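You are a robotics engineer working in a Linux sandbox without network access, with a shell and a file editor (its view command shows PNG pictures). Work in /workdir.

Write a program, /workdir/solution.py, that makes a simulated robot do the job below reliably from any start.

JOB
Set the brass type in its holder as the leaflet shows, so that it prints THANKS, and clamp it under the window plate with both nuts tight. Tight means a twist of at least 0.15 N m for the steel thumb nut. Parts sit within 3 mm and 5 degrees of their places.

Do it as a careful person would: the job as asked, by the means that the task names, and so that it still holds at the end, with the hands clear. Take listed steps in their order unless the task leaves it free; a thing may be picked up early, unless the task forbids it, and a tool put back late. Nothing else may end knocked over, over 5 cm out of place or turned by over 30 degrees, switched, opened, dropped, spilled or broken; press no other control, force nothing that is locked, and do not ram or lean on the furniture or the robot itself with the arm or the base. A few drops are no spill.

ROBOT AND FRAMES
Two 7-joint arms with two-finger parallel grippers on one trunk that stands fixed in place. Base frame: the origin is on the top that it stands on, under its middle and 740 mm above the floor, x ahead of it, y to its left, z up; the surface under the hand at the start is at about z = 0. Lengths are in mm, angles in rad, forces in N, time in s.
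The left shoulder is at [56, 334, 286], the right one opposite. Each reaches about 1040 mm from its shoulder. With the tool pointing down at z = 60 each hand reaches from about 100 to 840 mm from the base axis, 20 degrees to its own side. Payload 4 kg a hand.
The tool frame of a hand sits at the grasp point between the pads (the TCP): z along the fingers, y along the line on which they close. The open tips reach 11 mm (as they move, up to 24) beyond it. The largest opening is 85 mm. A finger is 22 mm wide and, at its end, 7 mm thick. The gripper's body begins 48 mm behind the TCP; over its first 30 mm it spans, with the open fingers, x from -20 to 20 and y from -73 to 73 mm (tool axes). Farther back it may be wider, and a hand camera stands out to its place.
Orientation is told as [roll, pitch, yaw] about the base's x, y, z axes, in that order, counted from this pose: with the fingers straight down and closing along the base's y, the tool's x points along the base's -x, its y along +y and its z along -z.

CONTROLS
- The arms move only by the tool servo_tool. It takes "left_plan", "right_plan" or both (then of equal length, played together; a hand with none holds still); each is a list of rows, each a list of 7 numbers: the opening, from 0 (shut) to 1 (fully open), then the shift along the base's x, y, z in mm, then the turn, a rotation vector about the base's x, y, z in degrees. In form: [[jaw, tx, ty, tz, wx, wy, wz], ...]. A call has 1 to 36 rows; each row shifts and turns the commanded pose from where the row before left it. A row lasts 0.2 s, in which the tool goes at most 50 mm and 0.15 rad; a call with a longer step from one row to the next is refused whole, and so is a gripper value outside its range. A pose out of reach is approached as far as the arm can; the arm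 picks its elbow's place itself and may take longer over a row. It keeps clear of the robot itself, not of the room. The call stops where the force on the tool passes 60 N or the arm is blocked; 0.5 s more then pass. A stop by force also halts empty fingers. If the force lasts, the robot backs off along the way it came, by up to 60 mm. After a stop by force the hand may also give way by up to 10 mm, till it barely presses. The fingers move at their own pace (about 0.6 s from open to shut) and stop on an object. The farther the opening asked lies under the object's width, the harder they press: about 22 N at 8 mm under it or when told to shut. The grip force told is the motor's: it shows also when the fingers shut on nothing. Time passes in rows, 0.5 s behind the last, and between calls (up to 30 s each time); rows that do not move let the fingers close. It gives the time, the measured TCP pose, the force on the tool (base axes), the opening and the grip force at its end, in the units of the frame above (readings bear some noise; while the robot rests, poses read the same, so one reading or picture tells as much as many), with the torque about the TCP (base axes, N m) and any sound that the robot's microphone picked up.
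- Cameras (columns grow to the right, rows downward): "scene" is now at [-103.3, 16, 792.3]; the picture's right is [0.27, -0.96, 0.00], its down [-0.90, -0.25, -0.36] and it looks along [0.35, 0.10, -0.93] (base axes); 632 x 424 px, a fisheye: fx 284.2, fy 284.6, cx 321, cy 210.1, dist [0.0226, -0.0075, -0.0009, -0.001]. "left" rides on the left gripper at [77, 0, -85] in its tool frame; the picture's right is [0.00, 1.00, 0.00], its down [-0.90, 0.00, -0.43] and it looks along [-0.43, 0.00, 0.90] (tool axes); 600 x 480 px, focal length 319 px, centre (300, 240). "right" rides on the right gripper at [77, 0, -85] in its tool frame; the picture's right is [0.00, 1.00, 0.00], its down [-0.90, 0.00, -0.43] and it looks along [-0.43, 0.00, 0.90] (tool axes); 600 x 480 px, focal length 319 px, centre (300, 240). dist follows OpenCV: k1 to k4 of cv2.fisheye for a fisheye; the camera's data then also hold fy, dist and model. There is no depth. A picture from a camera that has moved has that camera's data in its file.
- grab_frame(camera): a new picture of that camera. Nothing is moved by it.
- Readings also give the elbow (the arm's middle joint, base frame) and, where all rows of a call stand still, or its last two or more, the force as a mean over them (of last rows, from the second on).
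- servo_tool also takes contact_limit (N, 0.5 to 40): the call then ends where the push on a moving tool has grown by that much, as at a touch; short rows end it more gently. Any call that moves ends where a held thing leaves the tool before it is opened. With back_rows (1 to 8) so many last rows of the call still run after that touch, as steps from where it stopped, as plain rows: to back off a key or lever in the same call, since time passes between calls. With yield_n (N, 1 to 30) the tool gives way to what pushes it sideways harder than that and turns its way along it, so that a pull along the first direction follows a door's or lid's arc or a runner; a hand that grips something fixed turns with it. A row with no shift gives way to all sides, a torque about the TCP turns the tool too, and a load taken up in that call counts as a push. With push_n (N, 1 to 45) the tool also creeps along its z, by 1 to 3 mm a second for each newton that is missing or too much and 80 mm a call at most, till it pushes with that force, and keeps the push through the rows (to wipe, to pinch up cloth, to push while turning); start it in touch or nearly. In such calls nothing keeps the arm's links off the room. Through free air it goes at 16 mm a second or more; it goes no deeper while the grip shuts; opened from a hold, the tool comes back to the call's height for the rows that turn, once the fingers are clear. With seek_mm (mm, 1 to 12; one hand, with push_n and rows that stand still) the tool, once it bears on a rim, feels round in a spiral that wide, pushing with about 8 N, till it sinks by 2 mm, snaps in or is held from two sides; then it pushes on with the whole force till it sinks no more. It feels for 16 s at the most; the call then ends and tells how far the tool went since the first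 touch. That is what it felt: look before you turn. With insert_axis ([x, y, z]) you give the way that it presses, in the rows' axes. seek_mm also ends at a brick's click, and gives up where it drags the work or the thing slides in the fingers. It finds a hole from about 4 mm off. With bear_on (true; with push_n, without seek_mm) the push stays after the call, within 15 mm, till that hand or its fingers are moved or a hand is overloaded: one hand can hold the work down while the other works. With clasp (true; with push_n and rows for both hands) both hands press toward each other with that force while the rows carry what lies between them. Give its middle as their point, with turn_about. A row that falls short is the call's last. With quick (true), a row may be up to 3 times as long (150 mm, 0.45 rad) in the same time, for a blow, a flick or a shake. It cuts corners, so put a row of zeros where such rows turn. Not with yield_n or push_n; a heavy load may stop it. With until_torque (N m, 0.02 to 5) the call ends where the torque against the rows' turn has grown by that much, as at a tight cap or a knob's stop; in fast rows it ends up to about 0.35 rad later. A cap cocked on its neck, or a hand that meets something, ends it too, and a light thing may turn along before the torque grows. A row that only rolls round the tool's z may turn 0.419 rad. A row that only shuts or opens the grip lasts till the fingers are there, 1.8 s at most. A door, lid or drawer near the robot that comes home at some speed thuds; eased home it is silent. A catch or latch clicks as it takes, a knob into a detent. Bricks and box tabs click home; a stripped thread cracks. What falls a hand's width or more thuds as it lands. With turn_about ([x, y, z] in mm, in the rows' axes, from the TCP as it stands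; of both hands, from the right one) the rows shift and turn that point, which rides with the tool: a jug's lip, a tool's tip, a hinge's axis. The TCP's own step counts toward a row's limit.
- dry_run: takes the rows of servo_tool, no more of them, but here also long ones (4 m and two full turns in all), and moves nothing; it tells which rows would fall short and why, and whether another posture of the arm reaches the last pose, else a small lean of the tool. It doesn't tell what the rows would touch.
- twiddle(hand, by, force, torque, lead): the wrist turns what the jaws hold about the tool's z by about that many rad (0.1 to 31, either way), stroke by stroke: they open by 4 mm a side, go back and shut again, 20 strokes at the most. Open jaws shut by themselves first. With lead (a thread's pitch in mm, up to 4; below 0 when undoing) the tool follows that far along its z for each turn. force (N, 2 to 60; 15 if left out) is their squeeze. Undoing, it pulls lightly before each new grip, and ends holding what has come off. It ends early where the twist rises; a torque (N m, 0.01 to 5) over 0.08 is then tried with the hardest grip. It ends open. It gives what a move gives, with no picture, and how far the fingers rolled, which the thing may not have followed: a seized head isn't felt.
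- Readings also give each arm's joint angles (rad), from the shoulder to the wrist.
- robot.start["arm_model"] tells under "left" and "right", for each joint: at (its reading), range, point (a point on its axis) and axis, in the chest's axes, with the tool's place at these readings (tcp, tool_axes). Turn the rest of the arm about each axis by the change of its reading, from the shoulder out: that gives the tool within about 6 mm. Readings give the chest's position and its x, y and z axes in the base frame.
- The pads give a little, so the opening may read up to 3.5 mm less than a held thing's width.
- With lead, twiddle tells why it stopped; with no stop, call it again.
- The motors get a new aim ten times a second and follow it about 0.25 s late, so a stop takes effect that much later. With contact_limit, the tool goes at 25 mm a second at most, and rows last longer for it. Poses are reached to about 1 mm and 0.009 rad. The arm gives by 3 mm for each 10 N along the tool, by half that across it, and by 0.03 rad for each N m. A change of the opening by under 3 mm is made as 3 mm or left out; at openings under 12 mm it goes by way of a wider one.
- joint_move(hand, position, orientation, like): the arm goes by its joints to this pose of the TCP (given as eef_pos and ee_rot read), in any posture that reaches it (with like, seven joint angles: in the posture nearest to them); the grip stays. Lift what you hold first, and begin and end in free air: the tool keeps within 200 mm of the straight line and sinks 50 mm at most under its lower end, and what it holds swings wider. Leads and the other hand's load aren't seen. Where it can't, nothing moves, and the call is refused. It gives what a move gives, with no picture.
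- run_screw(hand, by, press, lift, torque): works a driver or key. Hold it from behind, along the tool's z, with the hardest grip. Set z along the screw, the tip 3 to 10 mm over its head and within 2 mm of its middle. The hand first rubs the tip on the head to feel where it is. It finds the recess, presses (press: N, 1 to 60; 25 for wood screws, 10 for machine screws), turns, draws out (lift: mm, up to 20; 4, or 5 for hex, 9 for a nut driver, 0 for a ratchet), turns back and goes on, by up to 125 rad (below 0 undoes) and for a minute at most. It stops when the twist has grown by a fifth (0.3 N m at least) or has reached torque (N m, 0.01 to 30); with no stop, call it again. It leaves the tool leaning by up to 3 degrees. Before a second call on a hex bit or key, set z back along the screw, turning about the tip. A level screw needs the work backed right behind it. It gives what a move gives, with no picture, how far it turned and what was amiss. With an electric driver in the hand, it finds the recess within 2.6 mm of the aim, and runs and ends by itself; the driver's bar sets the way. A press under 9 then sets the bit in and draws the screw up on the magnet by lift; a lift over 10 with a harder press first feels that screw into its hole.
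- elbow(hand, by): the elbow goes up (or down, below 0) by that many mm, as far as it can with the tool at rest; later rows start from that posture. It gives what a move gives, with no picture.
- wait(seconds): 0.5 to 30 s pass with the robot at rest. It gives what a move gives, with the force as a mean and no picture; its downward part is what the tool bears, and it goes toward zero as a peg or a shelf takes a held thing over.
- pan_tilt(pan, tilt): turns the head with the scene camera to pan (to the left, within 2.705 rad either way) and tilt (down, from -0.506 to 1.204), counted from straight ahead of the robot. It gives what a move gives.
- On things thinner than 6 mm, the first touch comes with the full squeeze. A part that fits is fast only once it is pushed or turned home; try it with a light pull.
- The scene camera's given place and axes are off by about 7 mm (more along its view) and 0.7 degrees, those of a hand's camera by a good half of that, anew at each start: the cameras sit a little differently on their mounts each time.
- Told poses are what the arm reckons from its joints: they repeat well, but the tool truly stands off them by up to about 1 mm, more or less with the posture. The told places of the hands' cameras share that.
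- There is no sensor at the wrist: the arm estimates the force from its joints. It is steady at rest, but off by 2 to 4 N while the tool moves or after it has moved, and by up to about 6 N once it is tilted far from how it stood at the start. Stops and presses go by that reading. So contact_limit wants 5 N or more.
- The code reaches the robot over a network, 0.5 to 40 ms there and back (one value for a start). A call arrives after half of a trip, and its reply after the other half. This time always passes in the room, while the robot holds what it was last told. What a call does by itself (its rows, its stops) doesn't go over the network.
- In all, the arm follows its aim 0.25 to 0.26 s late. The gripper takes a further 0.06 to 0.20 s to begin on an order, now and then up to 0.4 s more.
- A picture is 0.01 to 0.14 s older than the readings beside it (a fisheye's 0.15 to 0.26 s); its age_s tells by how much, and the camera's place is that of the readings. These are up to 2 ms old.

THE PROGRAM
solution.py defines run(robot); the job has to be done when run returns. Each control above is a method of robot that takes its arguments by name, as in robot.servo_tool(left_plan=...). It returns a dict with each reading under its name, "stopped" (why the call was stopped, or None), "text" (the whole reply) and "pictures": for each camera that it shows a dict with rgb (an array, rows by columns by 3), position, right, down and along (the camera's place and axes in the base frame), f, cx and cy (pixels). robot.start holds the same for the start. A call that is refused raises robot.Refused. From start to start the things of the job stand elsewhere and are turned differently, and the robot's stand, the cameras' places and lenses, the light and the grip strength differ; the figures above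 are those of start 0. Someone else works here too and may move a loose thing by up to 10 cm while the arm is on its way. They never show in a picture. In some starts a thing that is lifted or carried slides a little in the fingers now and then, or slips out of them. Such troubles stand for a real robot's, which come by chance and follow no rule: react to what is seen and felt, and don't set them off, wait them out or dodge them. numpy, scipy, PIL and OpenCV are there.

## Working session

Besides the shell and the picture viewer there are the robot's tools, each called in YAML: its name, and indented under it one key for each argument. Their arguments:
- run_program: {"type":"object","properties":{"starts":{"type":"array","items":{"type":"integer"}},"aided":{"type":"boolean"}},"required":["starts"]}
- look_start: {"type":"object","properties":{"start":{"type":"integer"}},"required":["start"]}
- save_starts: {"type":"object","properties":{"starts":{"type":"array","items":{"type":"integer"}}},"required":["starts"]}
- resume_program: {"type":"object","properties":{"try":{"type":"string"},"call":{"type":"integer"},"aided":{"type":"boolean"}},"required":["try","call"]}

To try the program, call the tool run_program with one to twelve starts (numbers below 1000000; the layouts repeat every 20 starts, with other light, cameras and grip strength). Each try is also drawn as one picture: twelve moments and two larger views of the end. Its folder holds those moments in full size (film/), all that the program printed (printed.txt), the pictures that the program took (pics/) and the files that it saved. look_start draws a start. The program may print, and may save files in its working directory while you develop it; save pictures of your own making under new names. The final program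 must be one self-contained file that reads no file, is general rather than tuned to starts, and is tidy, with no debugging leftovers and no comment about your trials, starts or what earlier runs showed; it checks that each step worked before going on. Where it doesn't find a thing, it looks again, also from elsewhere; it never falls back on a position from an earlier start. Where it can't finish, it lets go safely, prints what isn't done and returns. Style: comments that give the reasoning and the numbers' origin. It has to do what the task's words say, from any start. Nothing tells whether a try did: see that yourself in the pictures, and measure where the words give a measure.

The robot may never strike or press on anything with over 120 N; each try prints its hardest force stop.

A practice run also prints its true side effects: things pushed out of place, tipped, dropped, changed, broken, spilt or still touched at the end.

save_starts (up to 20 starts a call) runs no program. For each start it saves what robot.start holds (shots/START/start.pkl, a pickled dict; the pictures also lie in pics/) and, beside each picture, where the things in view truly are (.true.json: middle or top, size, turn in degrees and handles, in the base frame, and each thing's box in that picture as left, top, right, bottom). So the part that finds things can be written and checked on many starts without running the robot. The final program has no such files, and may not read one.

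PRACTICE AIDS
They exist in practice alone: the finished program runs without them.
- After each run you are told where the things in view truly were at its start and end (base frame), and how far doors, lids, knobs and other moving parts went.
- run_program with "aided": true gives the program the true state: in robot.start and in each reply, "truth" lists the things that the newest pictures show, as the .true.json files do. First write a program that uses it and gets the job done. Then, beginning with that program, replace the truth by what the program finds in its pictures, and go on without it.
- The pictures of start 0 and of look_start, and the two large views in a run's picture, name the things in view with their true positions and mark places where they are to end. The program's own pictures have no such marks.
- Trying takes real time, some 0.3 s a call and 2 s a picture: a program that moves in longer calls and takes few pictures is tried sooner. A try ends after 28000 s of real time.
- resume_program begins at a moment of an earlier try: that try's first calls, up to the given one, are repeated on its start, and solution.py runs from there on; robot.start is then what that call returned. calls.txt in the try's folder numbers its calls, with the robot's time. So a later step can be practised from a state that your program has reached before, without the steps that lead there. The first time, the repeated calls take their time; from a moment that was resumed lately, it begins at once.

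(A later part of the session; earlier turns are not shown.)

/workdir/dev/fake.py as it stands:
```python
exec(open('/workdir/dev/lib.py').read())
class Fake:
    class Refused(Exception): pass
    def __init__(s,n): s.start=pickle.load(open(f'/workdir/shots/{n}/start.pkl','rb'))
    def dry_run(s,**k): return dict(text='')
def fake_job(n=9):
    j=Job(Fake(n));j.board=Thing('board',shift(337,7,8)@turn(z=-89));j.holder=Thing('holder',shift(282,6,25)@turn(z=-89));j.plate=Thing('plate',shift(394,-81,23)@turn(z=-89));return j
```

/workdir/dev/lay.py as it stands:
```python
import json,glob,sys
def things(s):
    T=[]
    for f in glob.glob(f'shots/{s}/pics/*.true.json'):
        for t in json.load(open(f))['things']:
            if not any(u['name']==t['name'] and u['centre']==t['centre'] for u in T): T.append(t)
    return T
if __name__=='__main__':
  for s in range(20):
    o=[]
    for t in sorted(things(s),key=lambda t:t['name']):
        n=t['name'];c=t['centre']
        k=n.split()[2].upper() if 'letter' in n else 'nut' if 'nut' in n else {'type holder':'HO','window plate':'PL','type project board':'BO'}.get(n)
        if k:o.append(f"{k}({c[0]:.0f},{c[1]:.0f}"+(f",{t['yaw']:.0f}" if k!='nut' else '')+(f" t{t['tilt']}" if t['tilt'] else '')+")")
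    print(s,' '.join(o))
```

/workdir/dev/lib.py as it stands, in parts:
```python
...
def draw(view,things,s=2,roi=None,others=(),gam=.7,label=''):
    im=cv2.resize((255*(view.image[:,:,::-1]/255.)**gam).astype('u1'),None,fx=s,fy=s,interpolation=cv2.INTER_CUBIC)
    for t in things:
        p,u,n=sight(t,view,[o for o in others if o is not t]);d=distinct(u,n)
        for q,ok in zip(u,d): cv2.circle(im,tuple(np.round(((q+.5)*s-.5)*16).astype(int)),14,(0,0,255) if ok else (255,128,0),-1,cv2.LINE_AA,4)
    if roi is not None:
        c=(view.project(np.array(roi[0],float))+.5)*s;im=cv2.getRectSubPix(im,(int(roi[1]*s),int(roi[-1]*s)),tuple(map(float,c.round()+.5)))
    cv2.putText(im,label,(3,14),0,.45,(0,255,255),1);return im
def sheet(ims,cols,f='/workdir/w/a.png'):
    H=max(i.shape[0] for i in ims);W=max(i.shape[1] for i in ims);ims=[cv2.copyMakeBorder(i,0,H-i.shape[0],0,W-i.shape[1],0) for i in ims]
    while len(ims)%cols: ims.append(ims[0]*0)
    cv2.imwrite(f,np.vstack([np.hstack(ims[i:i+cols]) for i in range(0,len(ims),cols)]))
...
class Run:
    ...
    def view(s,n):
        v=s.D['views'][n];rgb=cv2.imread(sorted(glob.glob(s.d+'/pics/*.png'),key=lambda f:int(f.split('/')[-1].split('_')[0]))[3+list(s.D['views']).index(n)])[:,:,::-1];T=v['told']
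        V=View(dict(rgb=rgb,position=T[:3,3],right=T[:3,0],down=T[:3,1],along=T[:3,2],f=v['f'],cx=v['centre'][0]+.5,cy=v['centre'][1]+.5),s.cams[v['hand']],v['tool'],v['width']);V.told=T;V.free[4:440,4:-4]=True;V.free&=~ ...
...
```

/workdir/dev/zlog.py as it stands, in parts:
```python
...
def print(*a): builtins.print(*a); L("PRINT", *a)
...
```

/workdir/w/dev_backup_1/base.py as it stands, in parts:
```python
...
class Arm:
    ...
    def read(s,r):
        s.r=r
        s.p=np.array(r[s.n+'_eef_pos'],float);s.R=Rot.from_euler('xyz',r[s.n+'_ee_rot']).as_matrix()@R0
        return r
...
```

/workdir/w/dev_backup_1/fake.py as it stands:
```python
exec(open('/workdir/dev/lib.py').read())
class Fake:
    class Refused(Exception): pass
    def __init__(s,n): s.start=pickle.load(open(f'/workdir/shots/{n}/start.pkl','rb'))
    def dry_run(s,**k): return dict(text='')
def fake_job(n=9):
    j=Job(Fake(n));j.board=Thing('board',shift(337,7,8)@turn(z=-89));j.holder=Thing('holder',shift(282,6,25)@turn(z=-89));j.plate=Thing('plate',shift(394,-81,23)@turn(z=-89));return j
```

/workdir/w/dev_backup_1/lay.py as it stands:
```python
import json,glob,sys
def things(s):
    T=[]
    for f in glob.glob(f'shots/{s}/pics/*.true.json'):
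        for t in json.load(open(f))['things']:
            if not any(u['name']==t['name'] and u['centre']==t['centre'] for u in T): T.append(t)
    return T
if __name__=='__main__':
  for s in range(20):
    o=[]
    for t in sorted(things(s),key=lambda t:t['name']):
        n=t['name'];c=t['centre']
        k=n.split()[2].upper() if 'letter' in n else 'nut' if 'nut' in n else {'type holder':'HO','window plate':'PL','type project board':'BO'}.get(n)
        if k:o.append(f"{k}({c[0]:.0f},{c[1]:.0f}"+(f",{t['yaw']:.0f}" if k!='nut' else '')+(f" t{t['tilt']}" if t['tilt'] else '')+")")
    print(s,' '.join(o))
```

```bash
cd /workdir; grep -n "start_nut" runs/025_start18/log.txt | head -3; awk '/> start_nut/{f=1} f' runs/025_start18/log.txt | grep -v "glide\|dry \|> confirm\|> sight\|> release\|< choose\|> choose" | cut -c1-190 | sed -n 1,150p
```

```text
297:[ 326    537   529] > start_nut 1
320:[ 348    574   556] > start_nut 1
348:[ 366    653   657] > start_nut -1
[ 326    537   529] > start_nut 1
[ 329    552   537]  > pick_up nut[ 273.72 -224.26   13.      0.      0.      0.  ] left grip[ 0.    0.   21.37  0.    0.    0.  ]w22.0 34.00
[ 331    556   540]    fit nut[ 273.85 -224.34   13.02   -0.01   -0.04   -0.  ] by [ 0.12 -0.08  0.02 -0.01 -0.04 -0.  ] met 0.75 views [331]
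[ 331    556   540]   > take nut[ 273.85 -224.34   13.02   -0.01   -0.04   -0.  ] grip[ 0.    0.   21.37  0.    0.    0.  ]w22.0
[ 335    560   543]  TRUTH steel thumb nut [274.0, -224.0, 13.0] -83.0 0 vs nut[ 273.85 -224.34   13.02   -0.01   -0.04   -0.  ]
[ 335    560   543]  fit nut[ 273.84 -224.39   13.02   -0.01   -0.05    0.  ] by [-0.01 -0.05  0.    0.   -0.01  0.  ] met 0.89 views [335]
[ 337    562   545]  STOPPED joint_move stopped (left hand): the held thing left the tool; the commanded pose is now the measured one
[ 337    562   545] PRINT While trying to put the first nut on: the nut has slipped out of the fingers.
[ 337    562   545] > recover nut[ 273.94 -224.25   58.12    0.1    -0.05   -0.  ] False
[ 337    562   545]  > get_clear
[ 339    564   547]  > take_stock nut[ 273.94 -224.25   58.12    0.1    -0.05   -0.  ] False
[ 339    564   547]   > find_stray nut[ 273.94 -224.25   58.12    0.1    -0.05   -0.  ]
[ 339    564   547]    > examine nut [ 273.94 -224.25   16.  ]
[ 348    574   556]     recognise [342, 345, 348] nut[ 273.46 -223.87   13.31   -0.01   -0.01    0.  ]
[ 348    574   556]    < examine nut[ 273.46 -223.87   13.      0.      0.      0.  ]
[ 348    574   556] > start_nut 1
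[ 350    574   558]  > pick_up nut[ 273.46 -223.87   13.      0.      0.      0.  ] left grip[ 0.    0.   21.37  0.    0.    0.  ]w22.0 34.00
[ 353    580   560]    fit nut[ 273.7  -223.97   13.01   -0.01   -0.03   -0.  ] by [ 0.24 -0.11  0.01 -0.01 -0.03 -0.  ] met 0.74 views [353]
[ 353    580   560]   > take nut[ 273.7  -223.97   13.01   -0.01   -0.03   -0.  ] grip[ 0.    0.   21.37  0.    0.    0.  ]w22.0
[ 357    583   564]  TRUTH steel thumb nut [274.0, -224.0, 13.0] -79.0 1 vs nut[ 273.7  -223.97   13.01   -0.01   -0.03   -0.  ]
[ 357    583   564]  fit nut[ 273.36 -223.59   13.01   -0.     -0.04    0.  ] by [-0.34  0.38  0.    0.   -0.01 -0.  ] met 0.90 views [357]
[ 360    599   581]   TRUTH steel thumb nut [237.0, -156.0, 63.0] -168.0 1 vs nut[ 236.73 -155.47   63.21   -0.04    0.06  -88.58]
[ 360    599   581]   fit nut[ 236.72 -155.48   63.1    -0.03    0.06  -88.58] by [ 0.01 -0.   -0.12  0.    0.   -0.  ] met 0.88 views [360]
[ 360    599   581]   fit holder[233.85 -54.62  25.01   0.07  -0.01 -88.69] by [ 0.15  0.16  0.01  0.01  0.07 -0.17] met 0.72 views [360]
[ 360    599   581]  > lower_into left [101.    0.   16.5   0.    0.    0. ] 3.50 1.50
[ 362    600   583]    TRUTH steel thumb nut [237.0, -156.0, 48.0] -168.0 1 vs nut[ 236.12 -155.38   47.5    -0.03    0.06  -88.58]
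[ 362    600   583]    fit nut[ 236.09 -155.34   47.53   -0.03    0.06  -88.58] by [-0.04 -0.04  0.03  0.    0.   -0.  ] met 0.86 views [362]
[ 362    600   583]    fit holder[233.92 -54.73  24.82  -0.    -0.03 -88.74] by [ 0.11  0.07 -0.18  0.03 -0.   -0.05] met 0.82 views [362]
[ 364    603   587]  > screw 2
[ 365    652   656]   twiddle {'stopped': None, 'fingers rolled': 12.566, 'strokes': 5}  [237.5, -156.4, 60.6] 34.5
[ 366    653   657] > start_nut -1
[ 366    653   657]  > lay_out nut[  67.4  -237.24    5.      0.      0.     -0.  ]
[ 368    653   658]   > pick_up nut[  67.4  -237.24    5.      0.      0.     -0.  ] left grip[  -0.87   -0.87   22.46  -10.61   10.61 -135.  ]w22.0 34.00
[ 371    660   663]     fit nut[  67.4  -237.26    4.98    0.05   -0.05   -0.  ] by [ 0.01 -0.02 -0.02  0.05 -0.05 -0.  ] met 0.78 views [371]
[ 371    660   663]    > take nut[  67.4  -237.26    4.98    0.05   -0.05   -0.  ] grip[  -0.87   -0.87   22.46  -10.61   10.61 -135.  ]w22.0
[ 375    666   668]   > put_down [ 340. -140.   13.    0.    0.    0.]
[ 375    666   668]   < put_down False
[ 375    666   668] PRINT While trying to put the second nut on: there is no clear way to put the nut down.
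[ 375    666   668] > recover nut[  67.25 -237.49   49.98    0.05   -0.05   -0.11] False
[ 375    666   668]  > get_clear
[ 376    667   669]   > put_down [ 340. -140.   13.    0.    0.    0.]
[ 376    667   669]   < put_down False
[ 376    667   669]   > put_down [ 320. -140.   13.    0.    0.    0.]
[ 376    667   669]   < put_down False
[ 376    667   669]   > put_down [ 360. -140.   13.    0.    0.    0.]
[ 376    667   669]   < put_down False
[ 376    667   669]   > put_down [ 380. -140.   13.    0.    0.    0.]
[ 376    667   669]   < put_down False
[ 376    667   669]   > let_down
[ 380    676   679]  > take_stock nut[  67.75 -237.49    4.78    0.05   -0.05   -0.11] False
[ 380    676   679]   > find_stray nut[  67.75 -237.49    4.78    0.05   -0.05   -0.11]
[ 380    676   679]    > examine nut [  67.75 -237.49   16.  ]
[ 391    694   697]     recognise [385, 388, 391] nut[  67.76 -237.41    4.84    0.01   -0.01   -0.  ]
[ 391    694   697]    < examine nut[  67.76 -237.41    5.      0.      0.     -0.  ]
[ 391    694   697] > start_nut -1
[ 391    694   697]  > lay_out nut[  67.76 -237.41    5.      0.      0.     -0.  ]
[ 393    694   699]   > pick_up nut[  67.76 -237.41    5.      0.      0.     -0.  ] left grip[  -0.87   -0.87   22.46  -10.61   10.61 -135.  ]w22.0 34.00
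[ 397    711   707]     fit nut[  68.   -237.13    4.97    0.05   -0.05   -0.  ] by [ 0.24  0.28 -0.03  0.05 -0.05 -0.  ] met 0.83 views [397]
[ 397    711   707]    > take nut[  68.   -237.13    4.97    0.05   -0.05   -0.  ] grip[  -0.87   -0.87   22.46  -10.61   10.61 -135.  ]w22.0
[ 401    716   712]   > put_down [ 340. -140.   13.    0.    0.    0.]
[ 401    716   712]   < put_down False
[ 401    716   712] PRINT While trying to put the second nut on: there is no clear way to put the nut down.
[ 401    716   712] > recover nut[  67.91 -238.03   49.97    0.05   -0.05   -0.  ] True
[ 401    716   712]  > get_clear
[ 402    717   713]   > put_down [ 340. -140.   13.    0.    0.    0.]
[ 402    717   713]   < put_down False
[ 402    717   713]   > put_down [ 320. -140.   13.    0.    0.    0.]
[ 402    717   714]   < put_down False
[ 402    717   714]   > put_down [ 360. -140.   13.    0.    0.    0.]
[ 402    717   714]   < put_down False
[ 402    717   714]   > put_down [ 380. -140.   13.    0.    0.    0.]
[ 402    717   714]   < put_down False
[ 402    717   714]   > let_down
[ 406    725   725]  > take_stock nut[  67.71 -238.33    4.77    0.05   -0.05   -0.  ] True
[ 406    725   725]   > find_stray nut[  67.71 -238.33    4.77    0.05   -0.05   -0.  ]
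[ 406    725   725]    > examine nut [  67.71 -238.33   16.  ]
[ 419    747   744]     recognise [411, 414, 419] nut[  68.23 -237.78    4.41   -0.     -0.02    0.  ]
[ 419    747   744]    < examine nut[  68.23 -237.78    5.      0.      0.      0.  ]
[ 419    747   744]   > survey ((260,150,280,0),(260,230,300,90),(260,30,300,90),(270,100,280,180))
[ 438    796   777]   > find_large_parts .
[ 438    796   778]    > find_again plate[233.92 -54.88  29.86   0.03  -0.09 -88.82] (plate[235.31 -55.68  32.17   1.61   3.27  91.37],plate[233.92 -54.88  29.86   0.03  -0.09 -88.82])
[ 447    807   788]     fit plate[234.   -54.21  30.13  -0.03   0.35  91.41] by [ 1.44  1.15 -2.15 -2.88  1.72  0.04] met 0.94 views [441, 444, 447]
[ 447    807   788]    < find_again [234.   -54.21  30.13  -0.03   0.35 -88.59]
[ 447    807   788]   > find_types .
[ 447    807   788]   > find_nuts .
[ 447    807   790] > start_nut -1
[ 447    807   790]  > lay_out nut[  68.23 -237.78    5.      0.      0.      0.  ]
[ 449    807   795]   > pick_up nut[  68.23 -237.78    5.      0.      0.      0.  ] right grip[   9.9     5.72   21.34  -22.5    38.97 -150.  ]w22.0 34.00
[ 452    820   801]     fit nut[  68.46 -237.5     5.      0.06   -0.01   -0.  ] by [ 0.23  0.27 -0.    0.06 -0.01 -0.  ] met 0.81 views [452]
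[ 452    820   801]    > take nut[  68.46 -237.5     5.      0.06   -0.01   -0.  ] grip[   9.9     5.72   21.34  -22.5    38.97 -150.  ]w22.0
[ 456    824   806]   > put_down [ 320. -140.   13.    0.    0.    0.]
[ 456    824   806]   < put_down False
[ 456    824   806] PRINT While trying to put the second nut on: there is no clear way to put the nut down.
[ 456    824   806] > recover nut[  68.53 -237.56   50.3     0.06   -0.01   -0.  ] True
[ 456    824   806]  > get_clear
[ 457    826   808]   STOPPED servo_tool stopped in row 2 (right hand): the held thing left the tool; the commanded pose is now the measured one
[ 457    826   808] PRINT While trying to look round: the nut has slipped out of the fingers.
[ 457    826   808] > recover nut[  68.43 -237.66   70.3     0.06   -0.01   -0.  ] True
[ 457    826   808]  > get_clear
[ 457    826   808]  > take_stock nut[  68.43 -237.66   70.3     0.06   -0.01   -0.  ] True
[ 457    826   808]   > find_stray nut[  68.43 -237.66   70.3     0.06   -0.01   -0.  ]
[ 457    826   808]    > examine nut [  68.43 -237.66   16.  ]
[ 466    849   837]     recognise [460, 466] None
[ 479    873   864]     recognise [469, 476, 479] None
[ 479    873   864]   > survey ((260,150,280,0),(260,230,300,90),(260,30,300,90),(270,100,280,180))
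[ 497    930   905]   > find_large_parts .
[ 497    930   907]    > find_again plate[234.   -54.21  30.     0.    -0.   -88.59] (plate[235.59 -54.77  32.03   0.02   4.84  91.48],plate[234.   -54.21  30.     0.    -0.   -88.59])
[ 506    947   918]     fit plate[233.85 -54.62  29.81   0.09   0.18  91.23] by [ 0.19  1.54 -2.35 -4.65  0.03 -0.25] met 0.89 views [500, 503, 506]
[ 506    947   918]    < find_again [233.85 -54.62  29.81   0.09   0.18 -88.77]
[ 506    947   918]   > find_types .
[ 506    947   918]   > find_nuts .
[ 506    947   920]    > examine nut [230.  48.  35.]
[ 515    963   932]     recognise [509, 512, 515] None
[ 524    978   945]     recognise [518, 521, 524] None
[ 524    978   945] > tighten 1
[ 524    978   945]  > slack nut[ 235.96 -155.67   39.11    0.      0.03  -88.61]
[ 535    997   959]   fit holder[234.08 -54.8   25.02   0.    -0.04 -88.68] by [0.19 0.23 0.02 0.04 0.   0.1 ] met 0.82 views [527, 532, 535]
[ 535    997   959]   fit nut[ 236.52 -156.16   39.09   -0.02   -0.06  -88.52] by [ 0.31  0.15 -0.04  0.04 -0.02 -0.  ] met 0.81 views [527, 532, 535]
[ 535    997   959]   fit plate[234.01 -54.19  29.68  -0.1   -0.01 -88.67] by [-0.61 -0.06 -0.34 -0.03 -0.1   0.01] met 0.97 views [527, 532, 535]
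[ 535    997   959]  < slack 4.24
[ 541   1005   965]  > screw 5.24
[ 542   1067  1052]   twiddle {'stopped': None, 'fingers rolled': 16.057, 'strokes': 6}  [237.0, -156.4, 58.0] 34.8
[ 543   1128  1142]   twiddle {'stopped': 'the twist at the wrist rose to the torque asked for', 'fingers rolled': 9.442, 'strokes': 6}  [237.2, -156.1, 56.4] 35.1
[ 544   1129  1143] > tighten 1
[ 544   1129  1143]  > slack nut[ 236.52 -156.16   34.85   -0.02   -0.06  -88.52]
[ 557   1148  1159]   fit holder[233.73 -54.62  24.7   -0.13  -0.22 -88.78] by [-0.19 -0.35 -0.3   0.21 -0.13 -0.1 ] met 0.80 views [549, 554, 557]
[ 557   1148  1159]   fit nut[ 235.93 -156.13   34.87   -0.14   -0.21  -88.62] by [ 0.17 -0.03  0.1  -0.02  0.01 -0.  ] met 0.76 views [549, 554, 557]
[ 557   1148  1159]   fit plate[233.71 -54.64  29.73  -0.1   -0.28 -88.79] by [ 0.03  0.    0.03  0.06  0.03 -0.01] met 0.94 views [549, 554, 557]
[ 557   1148  1159]  < slack -0.04
[ 563   1155  1165]  > wrench
[ 565   1157  1169]   STOPPED servo_tool stopped in row 2 (left hand): the torque grew by the amount asked; the commanded pose is now the measured one
[ 574   1170  1192]   STOPPED servo_tool stopped in row 2 (left hand): the torque grew by the amount asked; the commanded pose is now the measured one
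[ 579   1176  1203]   STOPPED servo_tool stopped in row 2 (left hand): the torque grew by the amount asked; the commanded pose is now the measured one
[ 584   1182  1213]   STOPPED servo_tool stopped in row 2 (left hand): the torque grew by the amount asked; the commanded pose is now the measured one
[ 586   1185  1218]  < wrench True
[ 587   1186  1219] > tighten -1
[ 587   1186  1219]  > slack nut[231.54  46.38  34.47  -0.13  -0.22 -88.78]
[ 598   1200  1232]   fit holder[233.38 -55.43  24.75  -0.08   0.01 -88.77] by [ 0.8  -0.37 -0.25 -0.01 -0.08  0.01] met 0.77 views [590, 595, 598]
[ 598   1200  1232]   fit nut[231.62  46.46  34.35  -0.08   0.02 -88.77] by [-0.9   0.42 -0.25 -0.01 -0.01 -0.  ] met 0.26 views [590, 595, 598]
[ 598   1200  1232]   fit plate[233.44 -54.78  29.46   0.09   0.08 -88.77] by [-0.64  0.08 -0.28 -0.07  0.17 -0.  ] met 0.91 views [590, 595, 598]
[ 598   1200  1232] PRINT While trying to tighten the second nut: the nut is not on its stud.
[ 598   1200  1232] > recover nut[231.62  46.46  34.35  -0.08   0.02 -88.77] False
[ 598   1200  1232]  > get_clear
[ 598   1200  1232]  > take_stock nut[231.62  46.46  34.35  -0.08   0.02 -88.77] False
[ 598   1200  1232]   > find_stray nut[231.62  46.46  34.35  -0.08   0.02 -88.77]
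[ 598   1200  1232]    > examine nut [231.62  46.46  35.  ]
[ 607   1214  1246]     recognise [601, 604, 607] None
[ 618   1230  1261]     recognise [610, 615, 618] None
[ 618   1230  1261]   > survey ((260,150,280,0),(260,230,300,90),(260,30,300,90),(270,100,280,180))
[ 636   1277  1301]   > find_large_parts .
```

View /workdir/runs/025_start18/film.png

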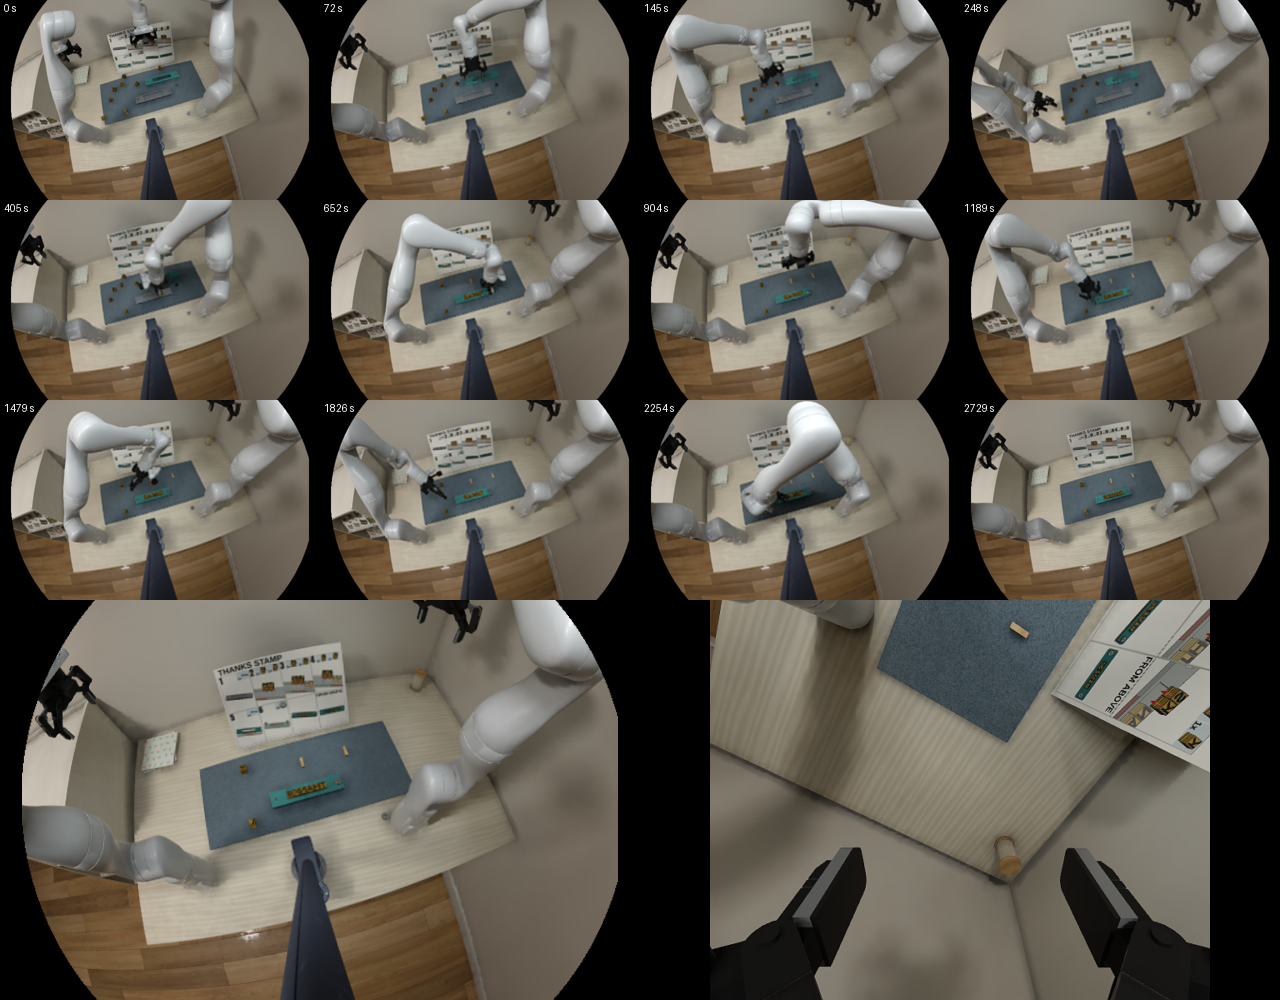

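```bash
cd /workdir; cat > w/v1.py <<'E'
exec(open('/workdir/dev/lib.py').read())
R=Run('025_start18')
ns=[452,460,466,469,476,479]
ims=[draw(R.view(n),[],1,label=str(n)) for n in ns]
sheet(ims,3)
for n in ns:
    print(n,[ (t['name'],t['centre'],t['tilt']) for t in R.view(n).truth if 'nut' in t['name']])
E
python3 w/v1.py
```

```text
452 [('steel thumb nut', [69.0, -238.0, 5.0], 0), ('steel thumb nut', [237.0, -156.0, 39.0], 0)]
460 []
466 []
469 []
476 []
479 []
```

View /workdir/w/a.png

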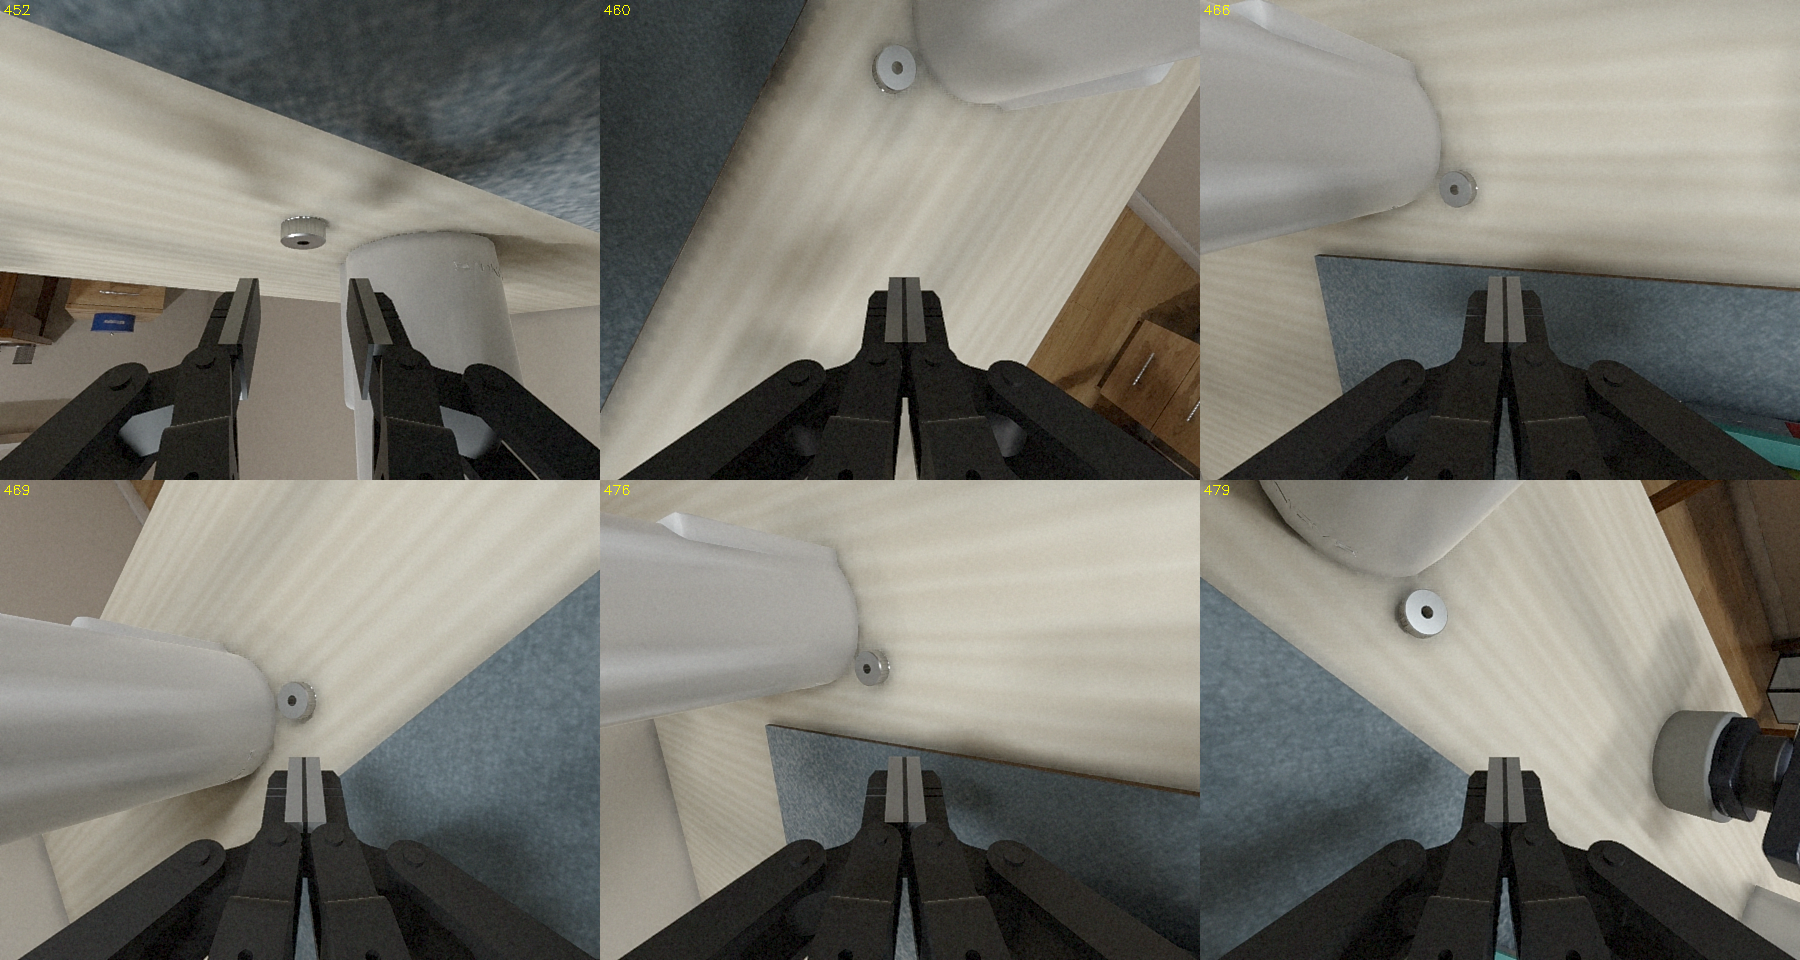

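```bash
cd /workdir; F='glide\|dry \|> confirm\|> sight\|> release\|< choose\|> choose\|TRUTH'; for n in 13 14 16 19; do echo "=== $n"; grep -v "$F" runs/025_start$n/log.txt | grep -B4 -A0 "put_down False" | grep "pick_up\|put_down\|REFUSED" | cut -c1-200 | head -14; done; echo == 12; grep -v "$F" runs/025_start12/log.txt | grep -B12 -A3 "no clear way" | head -24 | cut -c1-200
```

```text
=== 13
[ 386    654   660]   > pick_up nut[ 190.02 -168.77    9.22    1.59  -25.58 -125.52] right grip[-11.63   3.12  20.85  -7.76 -28.98 165.  ]w22.0 34.00
[ 393    673   674]   > put_down [380.   0.  13.   0.   0.   0.]
[ 393    673   674]   < put_down False
[ 394    674   676]   > put_down [380.   0.  13.   0.   0.   0.]
[ 394    674   676]   < put_down False
[ 394    674   676]   > put_down [380.  20.  13.   0.   0.   0.]
[ 394    674   676]   < put_down False
[ 394    674   676]   > put_down [380.  40.  13.   0.   0.   0.]
[ 394    674   677]   < put_down False
[ 394    674   677]   > put_down [380.  60.  13.   0.   0.   0.]
[ 394    674   677]   < put_down False
[ 409    702   708]   > pick_up nut[ 188.95 -168.31    9.02    0.16  -24.26 -145.93] right grip[-12.04   0.    20.85   0.   -30.     0.  ]w22.0 34.00
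[ 415    716   717]   > put_down [380.   0.  13.   0.   0.   0.]
[ 415    716   718]   < put_down False
=== 14
[ 177    325   313]   > pick_up type[166.62 252.24  10.8   -4.03 -92.47 177.86] left grip[ -16.28    0.    -16.9    -0.   -120.      0.  ]w30.0 42.00
[ 184    336   321]   > put_down [320.   200.    18.25 -90.     0.    90.  ]
[ 184    336   322]   < put_down False
[ 185    337   323]   > put_down [320.   200.    18.25 -90.     0.    90.  ]
[ 185    337   324]   < put_down False
[ 185    337   324]   > put_down [320.   180.    18.25 -90.     0.    90.  ]
[ 185    337   324]   < put_down False
[ 185    337   324]   > put_down [320.   160.    18.25 -90.     0.    90.  ]
[ 185    337   324]   < put_down False
[ 185    337   324]   > put_down [340.   200.    18.25 -90.     0.    90.  ]
[ 185    337   325]   < put_down False
=== 16
[ 208    393   362]   > pick_up H[  57.89  103.2    11.      0.      0.   -150.16] right grip[ -0.    -1.73  20.57 -15.     0.    90.  ]w21.0 33.00
[ 215    410   376]   > put_down [320.  60.  19.   0.   0.   0.]
[ 215    410   376]   < put_down False
[ 216    412   378]   > put_down [320.  60.  19.   0.   0.   0.]
[ 216    412   379]   < put_down False
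[ 216    412   379]   > put_down [320.  40.  19.   0.   0.   0.]
[ 216    412   379]   < put_down False
[ 216    412   379]   > put_down [340.  40.  19.   0.   0.   0.]
[ 216    412   380]   < put_down False
[ 216    412   380]   > put_down [320.  20.  19.   0.   0.   0.]
[ 216    412   380]   < put_down False
[ 242    452   416]   > pick_up H[  58.35  102.64   11.      0.      0.   -149.24] right grip[ -0.    -1.73  20.57 -15.     0.    90.  ]w21.0 27.00
[ 249    468   426]   > put_down [320.  60.  19.   0.   0.   0.]
[ 249    468   427]   < put_down False
=== 19
[ 377    618   582]   > pick_up nut[  76.69 -245.88    5.      0.      0.     -0.  ] right grip[   8.09    8.09   21.34  -31.82   31.82 -135.  ]w22.0 34.00
[ 386    636   592]   > put_down [ 320. -200.   13.    0.    0.    0.]
[ 386    636   593]   < put_down False
[ 387    637   594]   > put_down [ 320. -200.   13.    0.    0.    0.]
[ 387    637   594]   < put_down False
[ 387    637   594]   > put_down [ 340. -200.   13.    0.    0.    0.]
[ 387    637   595]   < put_down False
[ 387    637   595]   > put_down [320. -60.  13.   0.   0.   0.]
[ 387    637   595]   < put_down False
[ 387    637   595]   > put_down [320. -40.  13.   0.   0.   0.]
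[ 387    637   596]   < put_down False
[ 402    670   627]   > pick_up nut[  76.55 -246.21    5.      0.      0.     -0.  ] right grip[   8.09    8.09   21.34  -31.82   31.82 -135.  ]w22.0 34.00
[ 409    685   636]   > put_down [ 320. -200.   13.    0.    0.    0.]
[ 409    685   636]   < put_down False
== 12
[  95    164   144]     recognise [89, 92, 95] Y[378.81 119.87  18.9   -0.05   0.02 -88.64]
[  95    164   144]    < examine Y[378.81 119.87  19.     0.     0.   -88.64]
[  95    164   144]    > examine type [186. 128.  18.]
[ 104    173   153]     recognise [98, 101, 104] L[184.06 126.21  19.62   0.05  -0.05 -85.7 ]
[ 104    173   153]    < examine L[184.06 126.21  19.     0.     0.   -85.7 ]
[ 104    173   153]    > examine type [240. 138.  18.]
[ 113    182   164]     recognise [107, 110, 113] S[243.97 144.34  18.4    0.01  -0.05 140.01]
[ 113    182   164]    < examine S[243.97 144.34  19.     0.     0.   -39.99]
[ 113    182   164]    > examine type [ 32. 204.  18.]
[ 126    225   199]     recognise [116, 119, 126] H[ 21.54 205.12  13.06   0.01   0.   132.68]
[ 126    225   199]    < examine H[ 21.54 205.12  11.     0.     0.   -47.32]
[ 126    225   199]    > examine type [310. 220.  18.]
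[ 156    225   230] PRINT While trying to look round: the left hand has no clear way.
[ 156    225   230] > recover None False
[ 156    225   230]  > get_clear
[ 156    225   230]  > take_stock None False
[ 156    225   230]   > survey ((260,150,280,0),(260,230,300,90),(260,30,300,90),(270,100,280,180))
[ 156    225   231] PRINT While trying to look round: the left hand has no clear way.
[ 156    225   231] > recover None True
[ 156    225   231]  > get_clear
[ 156    225   231]  > take_stock None True
[ 156    225   231]   > survey ((260,150,280,0),(260,230,300,90),(260,30,300,90),(270,100,280,180))
[ 156    225   231] PRINT While trying to look round: the left hand has no clear way.
[ 156    225   231] > recover None True
```

```bash
cd /workdir; cat dev/lay.py | head -30; cat w/g1.py; F='dry \|> confirm\|> sight\|> release\|< choose\|> choose'; for n in 13 14 19; do echo "=== $n"; grep -v "$F" runs/025_start$n/log.txt | grep -B9 -A0 "have not got" | cut -c1-200 | head -22; done
```

```text
import json,glob,sys
def things(s):
    T=[]
    for f in glob.glob(f'shots/{s}/pics/*.true.json'):
        for t in json.load(open(f))['things']:
            if not any(u['name']==t['name'] and u['centre']==t['centre'] for u in T): T.append(t)
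    return T
if __name__=='__main__':
  for s in range(20):
    o=[]
    for t in sorted(things(s),key=lambda t:t['name']):
        n=t['name'];c=t['centre']
        k=n.split()[2].upper() if 'letter' in n else 'nut' if 'nut' in n else {'type holder':'HO','window plate':'PL','type project board':'BO'}.get(n)
        if k:o.append(f"{k}({c[0]:.0f},{c[1]:.0f}"+(f",{t['yaw']:.0f}" if k!='nut' else '')+(f" t{t['tilt']}" if t['tilt'] else '')+")")
    print(s,' '.join(o))
exec(open('/workdir/dev/fake.py').read())
class Stop(Exception): pass
def plan(j,thing):
    t0=time.time();got={}
    def pick(thing,hand,grip,opening): got.update(hand=hand.name,grip=grip,opening=opening);raise Stop
    cg=j.choose_grip;n=[0]
    def choose(*a):
        n[0]+=1;r=cg(*a);got['place']=r and r[3];return r
    j.pick_up=pick;j.choose_grip=choose;j.make_way_for=lambda h:None
    for h in j.hands: h.make_way=lambda:None
    try: j.lay_out(thing)
    except Stop: g=got['grip'];print('  ',WAYS[n[0]-1],got['hand'],'w',g.width,'open',got['opening'],'grip',g.tool[:3,3],f'lean {tilt(thing.pose@g.tool@DOWN):.0f}->{tilt(got["place"]@g.tool@DOWN):.0f}','place',got['place'][:3,3],f'tilt {tilt(got["place"]):.0f} {time.time()-t0:.1f}s')
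    except Trouble as e: print('  ',e,f'{time.time()-t0:.1f}s')
    j.choose_grip=cg
    return got.get('place')
def scene(types=True,plate_on=False):
    j=fake_job();j.blocks=Thing('blocks',j.plate.pose);j.leaflet=Thing("leaflet",shift(520,0,0)@turn(y=LEAFLET_LEAN-90),Shape([box((-300,310),1400,(-300,0))]))
    if types: j.parts=[Thing(l,j.holder.pose@seat(l)) for l in WORD]
    if plate_on: j.plate.pose=j.holder.pose@seat('plate')
    return j
def drop(j,pose):
    # lower till it touches
    for z in np.arange(70,5,-.25):
        P=shift(0,0,z)@pose;pts=carry(P,np.concatenate([skin(s,2) for s in SHAPES['plate'].solids]))
        if any(b.touches(pts,.05) for b in j.obstacles() if b is not j.plate): return P
if __name__=='__main__':
  for dy,roll,dx in((38,11,34),(45,19,0),(30,-35,0),(25,-28,10),(0,0,20),(8,0,0),(52,0,0),(-40,-20,0),(20,0,60),(112-30,12,87)):
    j=scene();H=j.holder.pose
    for sg in (1,-1):
        P=drop(j,levelled(H,0)@shift(dx,dy,0)@turn(x=sg*roll))
        if sg==1 or P[2,3]<j.plate.pose[2,3]: j.plate.pose=P
    print('plate',dy,roll,six(j.plate.pose),'low',j.plate.corners()[:,2].min());plan(j,j.plate)
  for name,P in (('nut',shift(230,150,13)@turn(x=180)),('nut',shift(230,150,19)@turn(z=40)@turn(y=90)),('nut',shift(282-35,0,13)@turn(x=180)),('nut',shift(282-31.5,0,19)@turn(y=90)),('nut',shift(282-37,0,19)@turn(z=90)@turn(y=90)),('nut','stud'),('nut',shift(282,0,47)),('nut',shift(130,-99,10)@turn(x=30)),
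     ('K',shift(230,150,18.2)@turn(z=30)@turn(y=90)),('K',shift(230,150,20)@turn(z=30)@turn(y=180)),('type',shift(230,150,21)@turn(z=30)@turn(x=75)),('K',shift(282-38.5,0,18.2)@turn(z=90)@turn(y=90)),('K',shift(282-39,0,18.2)@turn(z=0)@turn(y=90)),('K',shift(282-36,0,18.2)@turn(z=0)@turn(y=-90)),('K',shift(282-39,0,19)@turn(z=90))):
    j=scene(name=='nut',name=='nut');t=Thing(name,j.holder.pose@seat('nut',1)@turn(x=180) if isinstance(P,str) else P);j.parts.append(t);print(name,t.position,f'{tilt(t.pose):.0f}')
    for k in range(4):
        p=plan(j,t)
        if p is None or tilt(p)<3: break
        t.pose=p
=== 13
[ 138    235   206]    > examine nut [ 346. -232.   13.]
[ 147    247   223]     recognise [141, 144, 147] nut[ 342.34 -228.86   13.11   -0.01    0.01   -0.  ]
[ 147    247   223]    < examine nut[ 342.34 -228.86   13.      0.      0.     -0.  ]
[ 147    247   223] > set_type T
[ 149    247   224]  > pick_up T[345.48  38.58  19.     0.     0.    92.46] left grip[ -3.1    0.    22.87   0.     0.   180.  ]w22.0 34.00
[ 152    258   230]    fit T[346.1   38.56  19.    -0.02   0.07  92.11] by [-0.05 -0.62 -0.    0.07  0.02 -0.36] met 0.60 views [152]
[ 152    258   230]   > take T[346.1   38.56  19.    -0.02   0.07  92.11] grip[ -3.1    0.    22.87   0.     0.   180.  ]w22.0
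[ 153    259   231]    glide [346.27  35.48  66.87  -0.02   0.07 -87.89] miss [-0.25 -0.18  0.13  0.04 -0.27 -0.06]  w33.6
[ 154    261   232]    glide [346.24  35.47  41.87  -0.02   0.07 -87.89] miss [-0.33 -0.36  1.13  0.04 -0.15 -0.06]  w33.6
[ 155    262   233] PRINT While trying to set the T: the fingers have not got the T.
=== 14
[ 207    384   373]   fit holder[278.42  -0.84  24.95  -0.02   0.12 -77.33] by [-0.31 -0.39 -0.05 -0.12  0.    0.05] met 0.99 views [201, 204, 207]
[ 207    384   373]    fit T[290.51 -53.56  28.5   -0.02   0.01 -77.09] by [ 0.46 -0.08 -0.37  0.07  0.03 -0.02] met 0.93 views [201, 204, 207]
[ 207    384   373] > set_type H
[ 207    384   373]  > lay_out type[167.6  251.75  11.     0.     0.    -2.63]
[ 209    384   374]   > pick_up type[167.6  251.75  11.     0.     0.    -2.63] left grip[  3.62  -0.    23.78   0.    30.   180.  ]w22.0 34.00
[ 212    393   381]     fit type[169.75 251.23  11.01  -0.01   0.06  -2.2 ] by [ 2.17 -0.43  0.01 -0.02  0.06  0.43] met 0.78 views [212]
[ 212    393   381]    > take type[169.75 251.23  11.01  -0.01   0.06  -2.2 ] grip[  3.62  -0.    23.78   0.    30.   180.  ]w22.0
[ 213    394   382]     glide [185.92 250.62  56.42   1.14  30.04 177.8 ] miss [-0.43 -0.31  0.3  -0.12 -0.07 -0.15]  w34.0
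[ 214    396   383]     glide [173.4  251.09  34.78   1.14  30.04 177.8 ] miss [-0.72  0.47  0.31 -0.12 -0.07 -0.15]  w34.0
[ 215    397   384] PRINT While trying to set the H: the fingers have not got the type.
--
[ 235    436   418]   fit holder[278.65  -0.64  25.4   -0.1    0.03 -77.35] by [-0.15  0.27  0.4  -0.05 -0.09 -0.02] met 0.98 views [229, 232, 235]
[ 235    436   419]    fit T[290.68 -53.01  28.93  -0.06  -0.1  -77.37] by [-0.35  0.05 -0.11  0.03  0.04 -0.26] met 0.88 views [229, 232, 235]
[ 235    436   419] > set_type H
[ 235    436   419]  > lay_out type[167.48 251.52  11.     0.     0.    -1.84]
[ 237    436   420]   > pick_up type[167.48 251.52  11.     0.     0.    -1.84] left grip[  3.62  -0.    23.78   0.    30.   180.  ]w22.0 34.00
[ 240    445   426]     fit type[169.53 251.05  11.02  -0.02   0.06  -2.07] by [ 2.07 -0.4   0.02 -0.02  0.06 -0.24] met 0.79 views [240]
[ 240    445   426]    > take type[169.53 251.05  11.02  -0.02   0.06  -2.07] grip[  3.62  -0.    23.78   0.    30.   180.  ]w22.0
[ 241    446   426]     glide [185.69 250.48  56.43   1.07  30.04 177.92] miss [-0.18 -0.38 -0.52  0.2  -0.25 -0.19]  w34.0
[ 242    448   428]     glide [173.17 250.93  34.79   1.07  30.04 177.92] miss [-0.98  0.01  0.25  0.23 -0.14 -0.14]  w34.0
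[ 243    448   429] PRINT While trying to set the H: the fingers have not got the type.
--
=== 19
[ 225    366   362]   glide [ 234.51 -100.53   97.92   -0.29    0.17  -90.24] miss [-0.33 -0.24 -0.2  -0.   -0.    0.  ]  w34.4
[ 226    366   363]  fit holder[ 234.57 -114.44   25.22   -0.02    0.01  -89.93] by [-0.2   0.09  0.22 -0.01 -0.02 -0.07] met 1.00 views [226]
[ 226    366   363]   fit N[ 234.62 -102.41   29.19   -0.03    0.    -90.25] by [ 0.48  0.17 -0.03  0.01 -0.01 -0.12] met 0.86 views [226]
[ 226    366   363] > set_type K
[ 228    366   363]  > pick_up K[ 326.28  -41.75   19.      0.      0.   -113.35] left grip[-2.8   0.   22.87  0.    0.    0.  ]w22.0 34.00
[ 230    369   366]    fit K[ 326.48  -41.77   18.97   -0.1     0.   -113.19] by [-0.06  0.19 -0.03  0.04 -0.09  0.16] met 0.85 views [230]
[ 230    369   366]   > take K[ 326.48  -41.77   18.97   -0.1     0.   -113.19] grip[-2.8   0.   22.87  0.    0.    0.  ]w22.0
[ 231    370   367]    glide [ 327.58  -39.11   66.83   -0.1     0.   -113.19] miss [-0.15 -0.49  0.71  0.15  0.09 -0.2 ]  w34.4
[ 232    372   369]    glide [ 327.58  -39.16   41.83   -0.1     0.   -113.19] miss [-0.04 -0.09 -0.29  0.04  0.09 -0.2 ]  w34.4
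[ 233    373   369] PRINT While trying to set the K: the fingers have not got the K.
```

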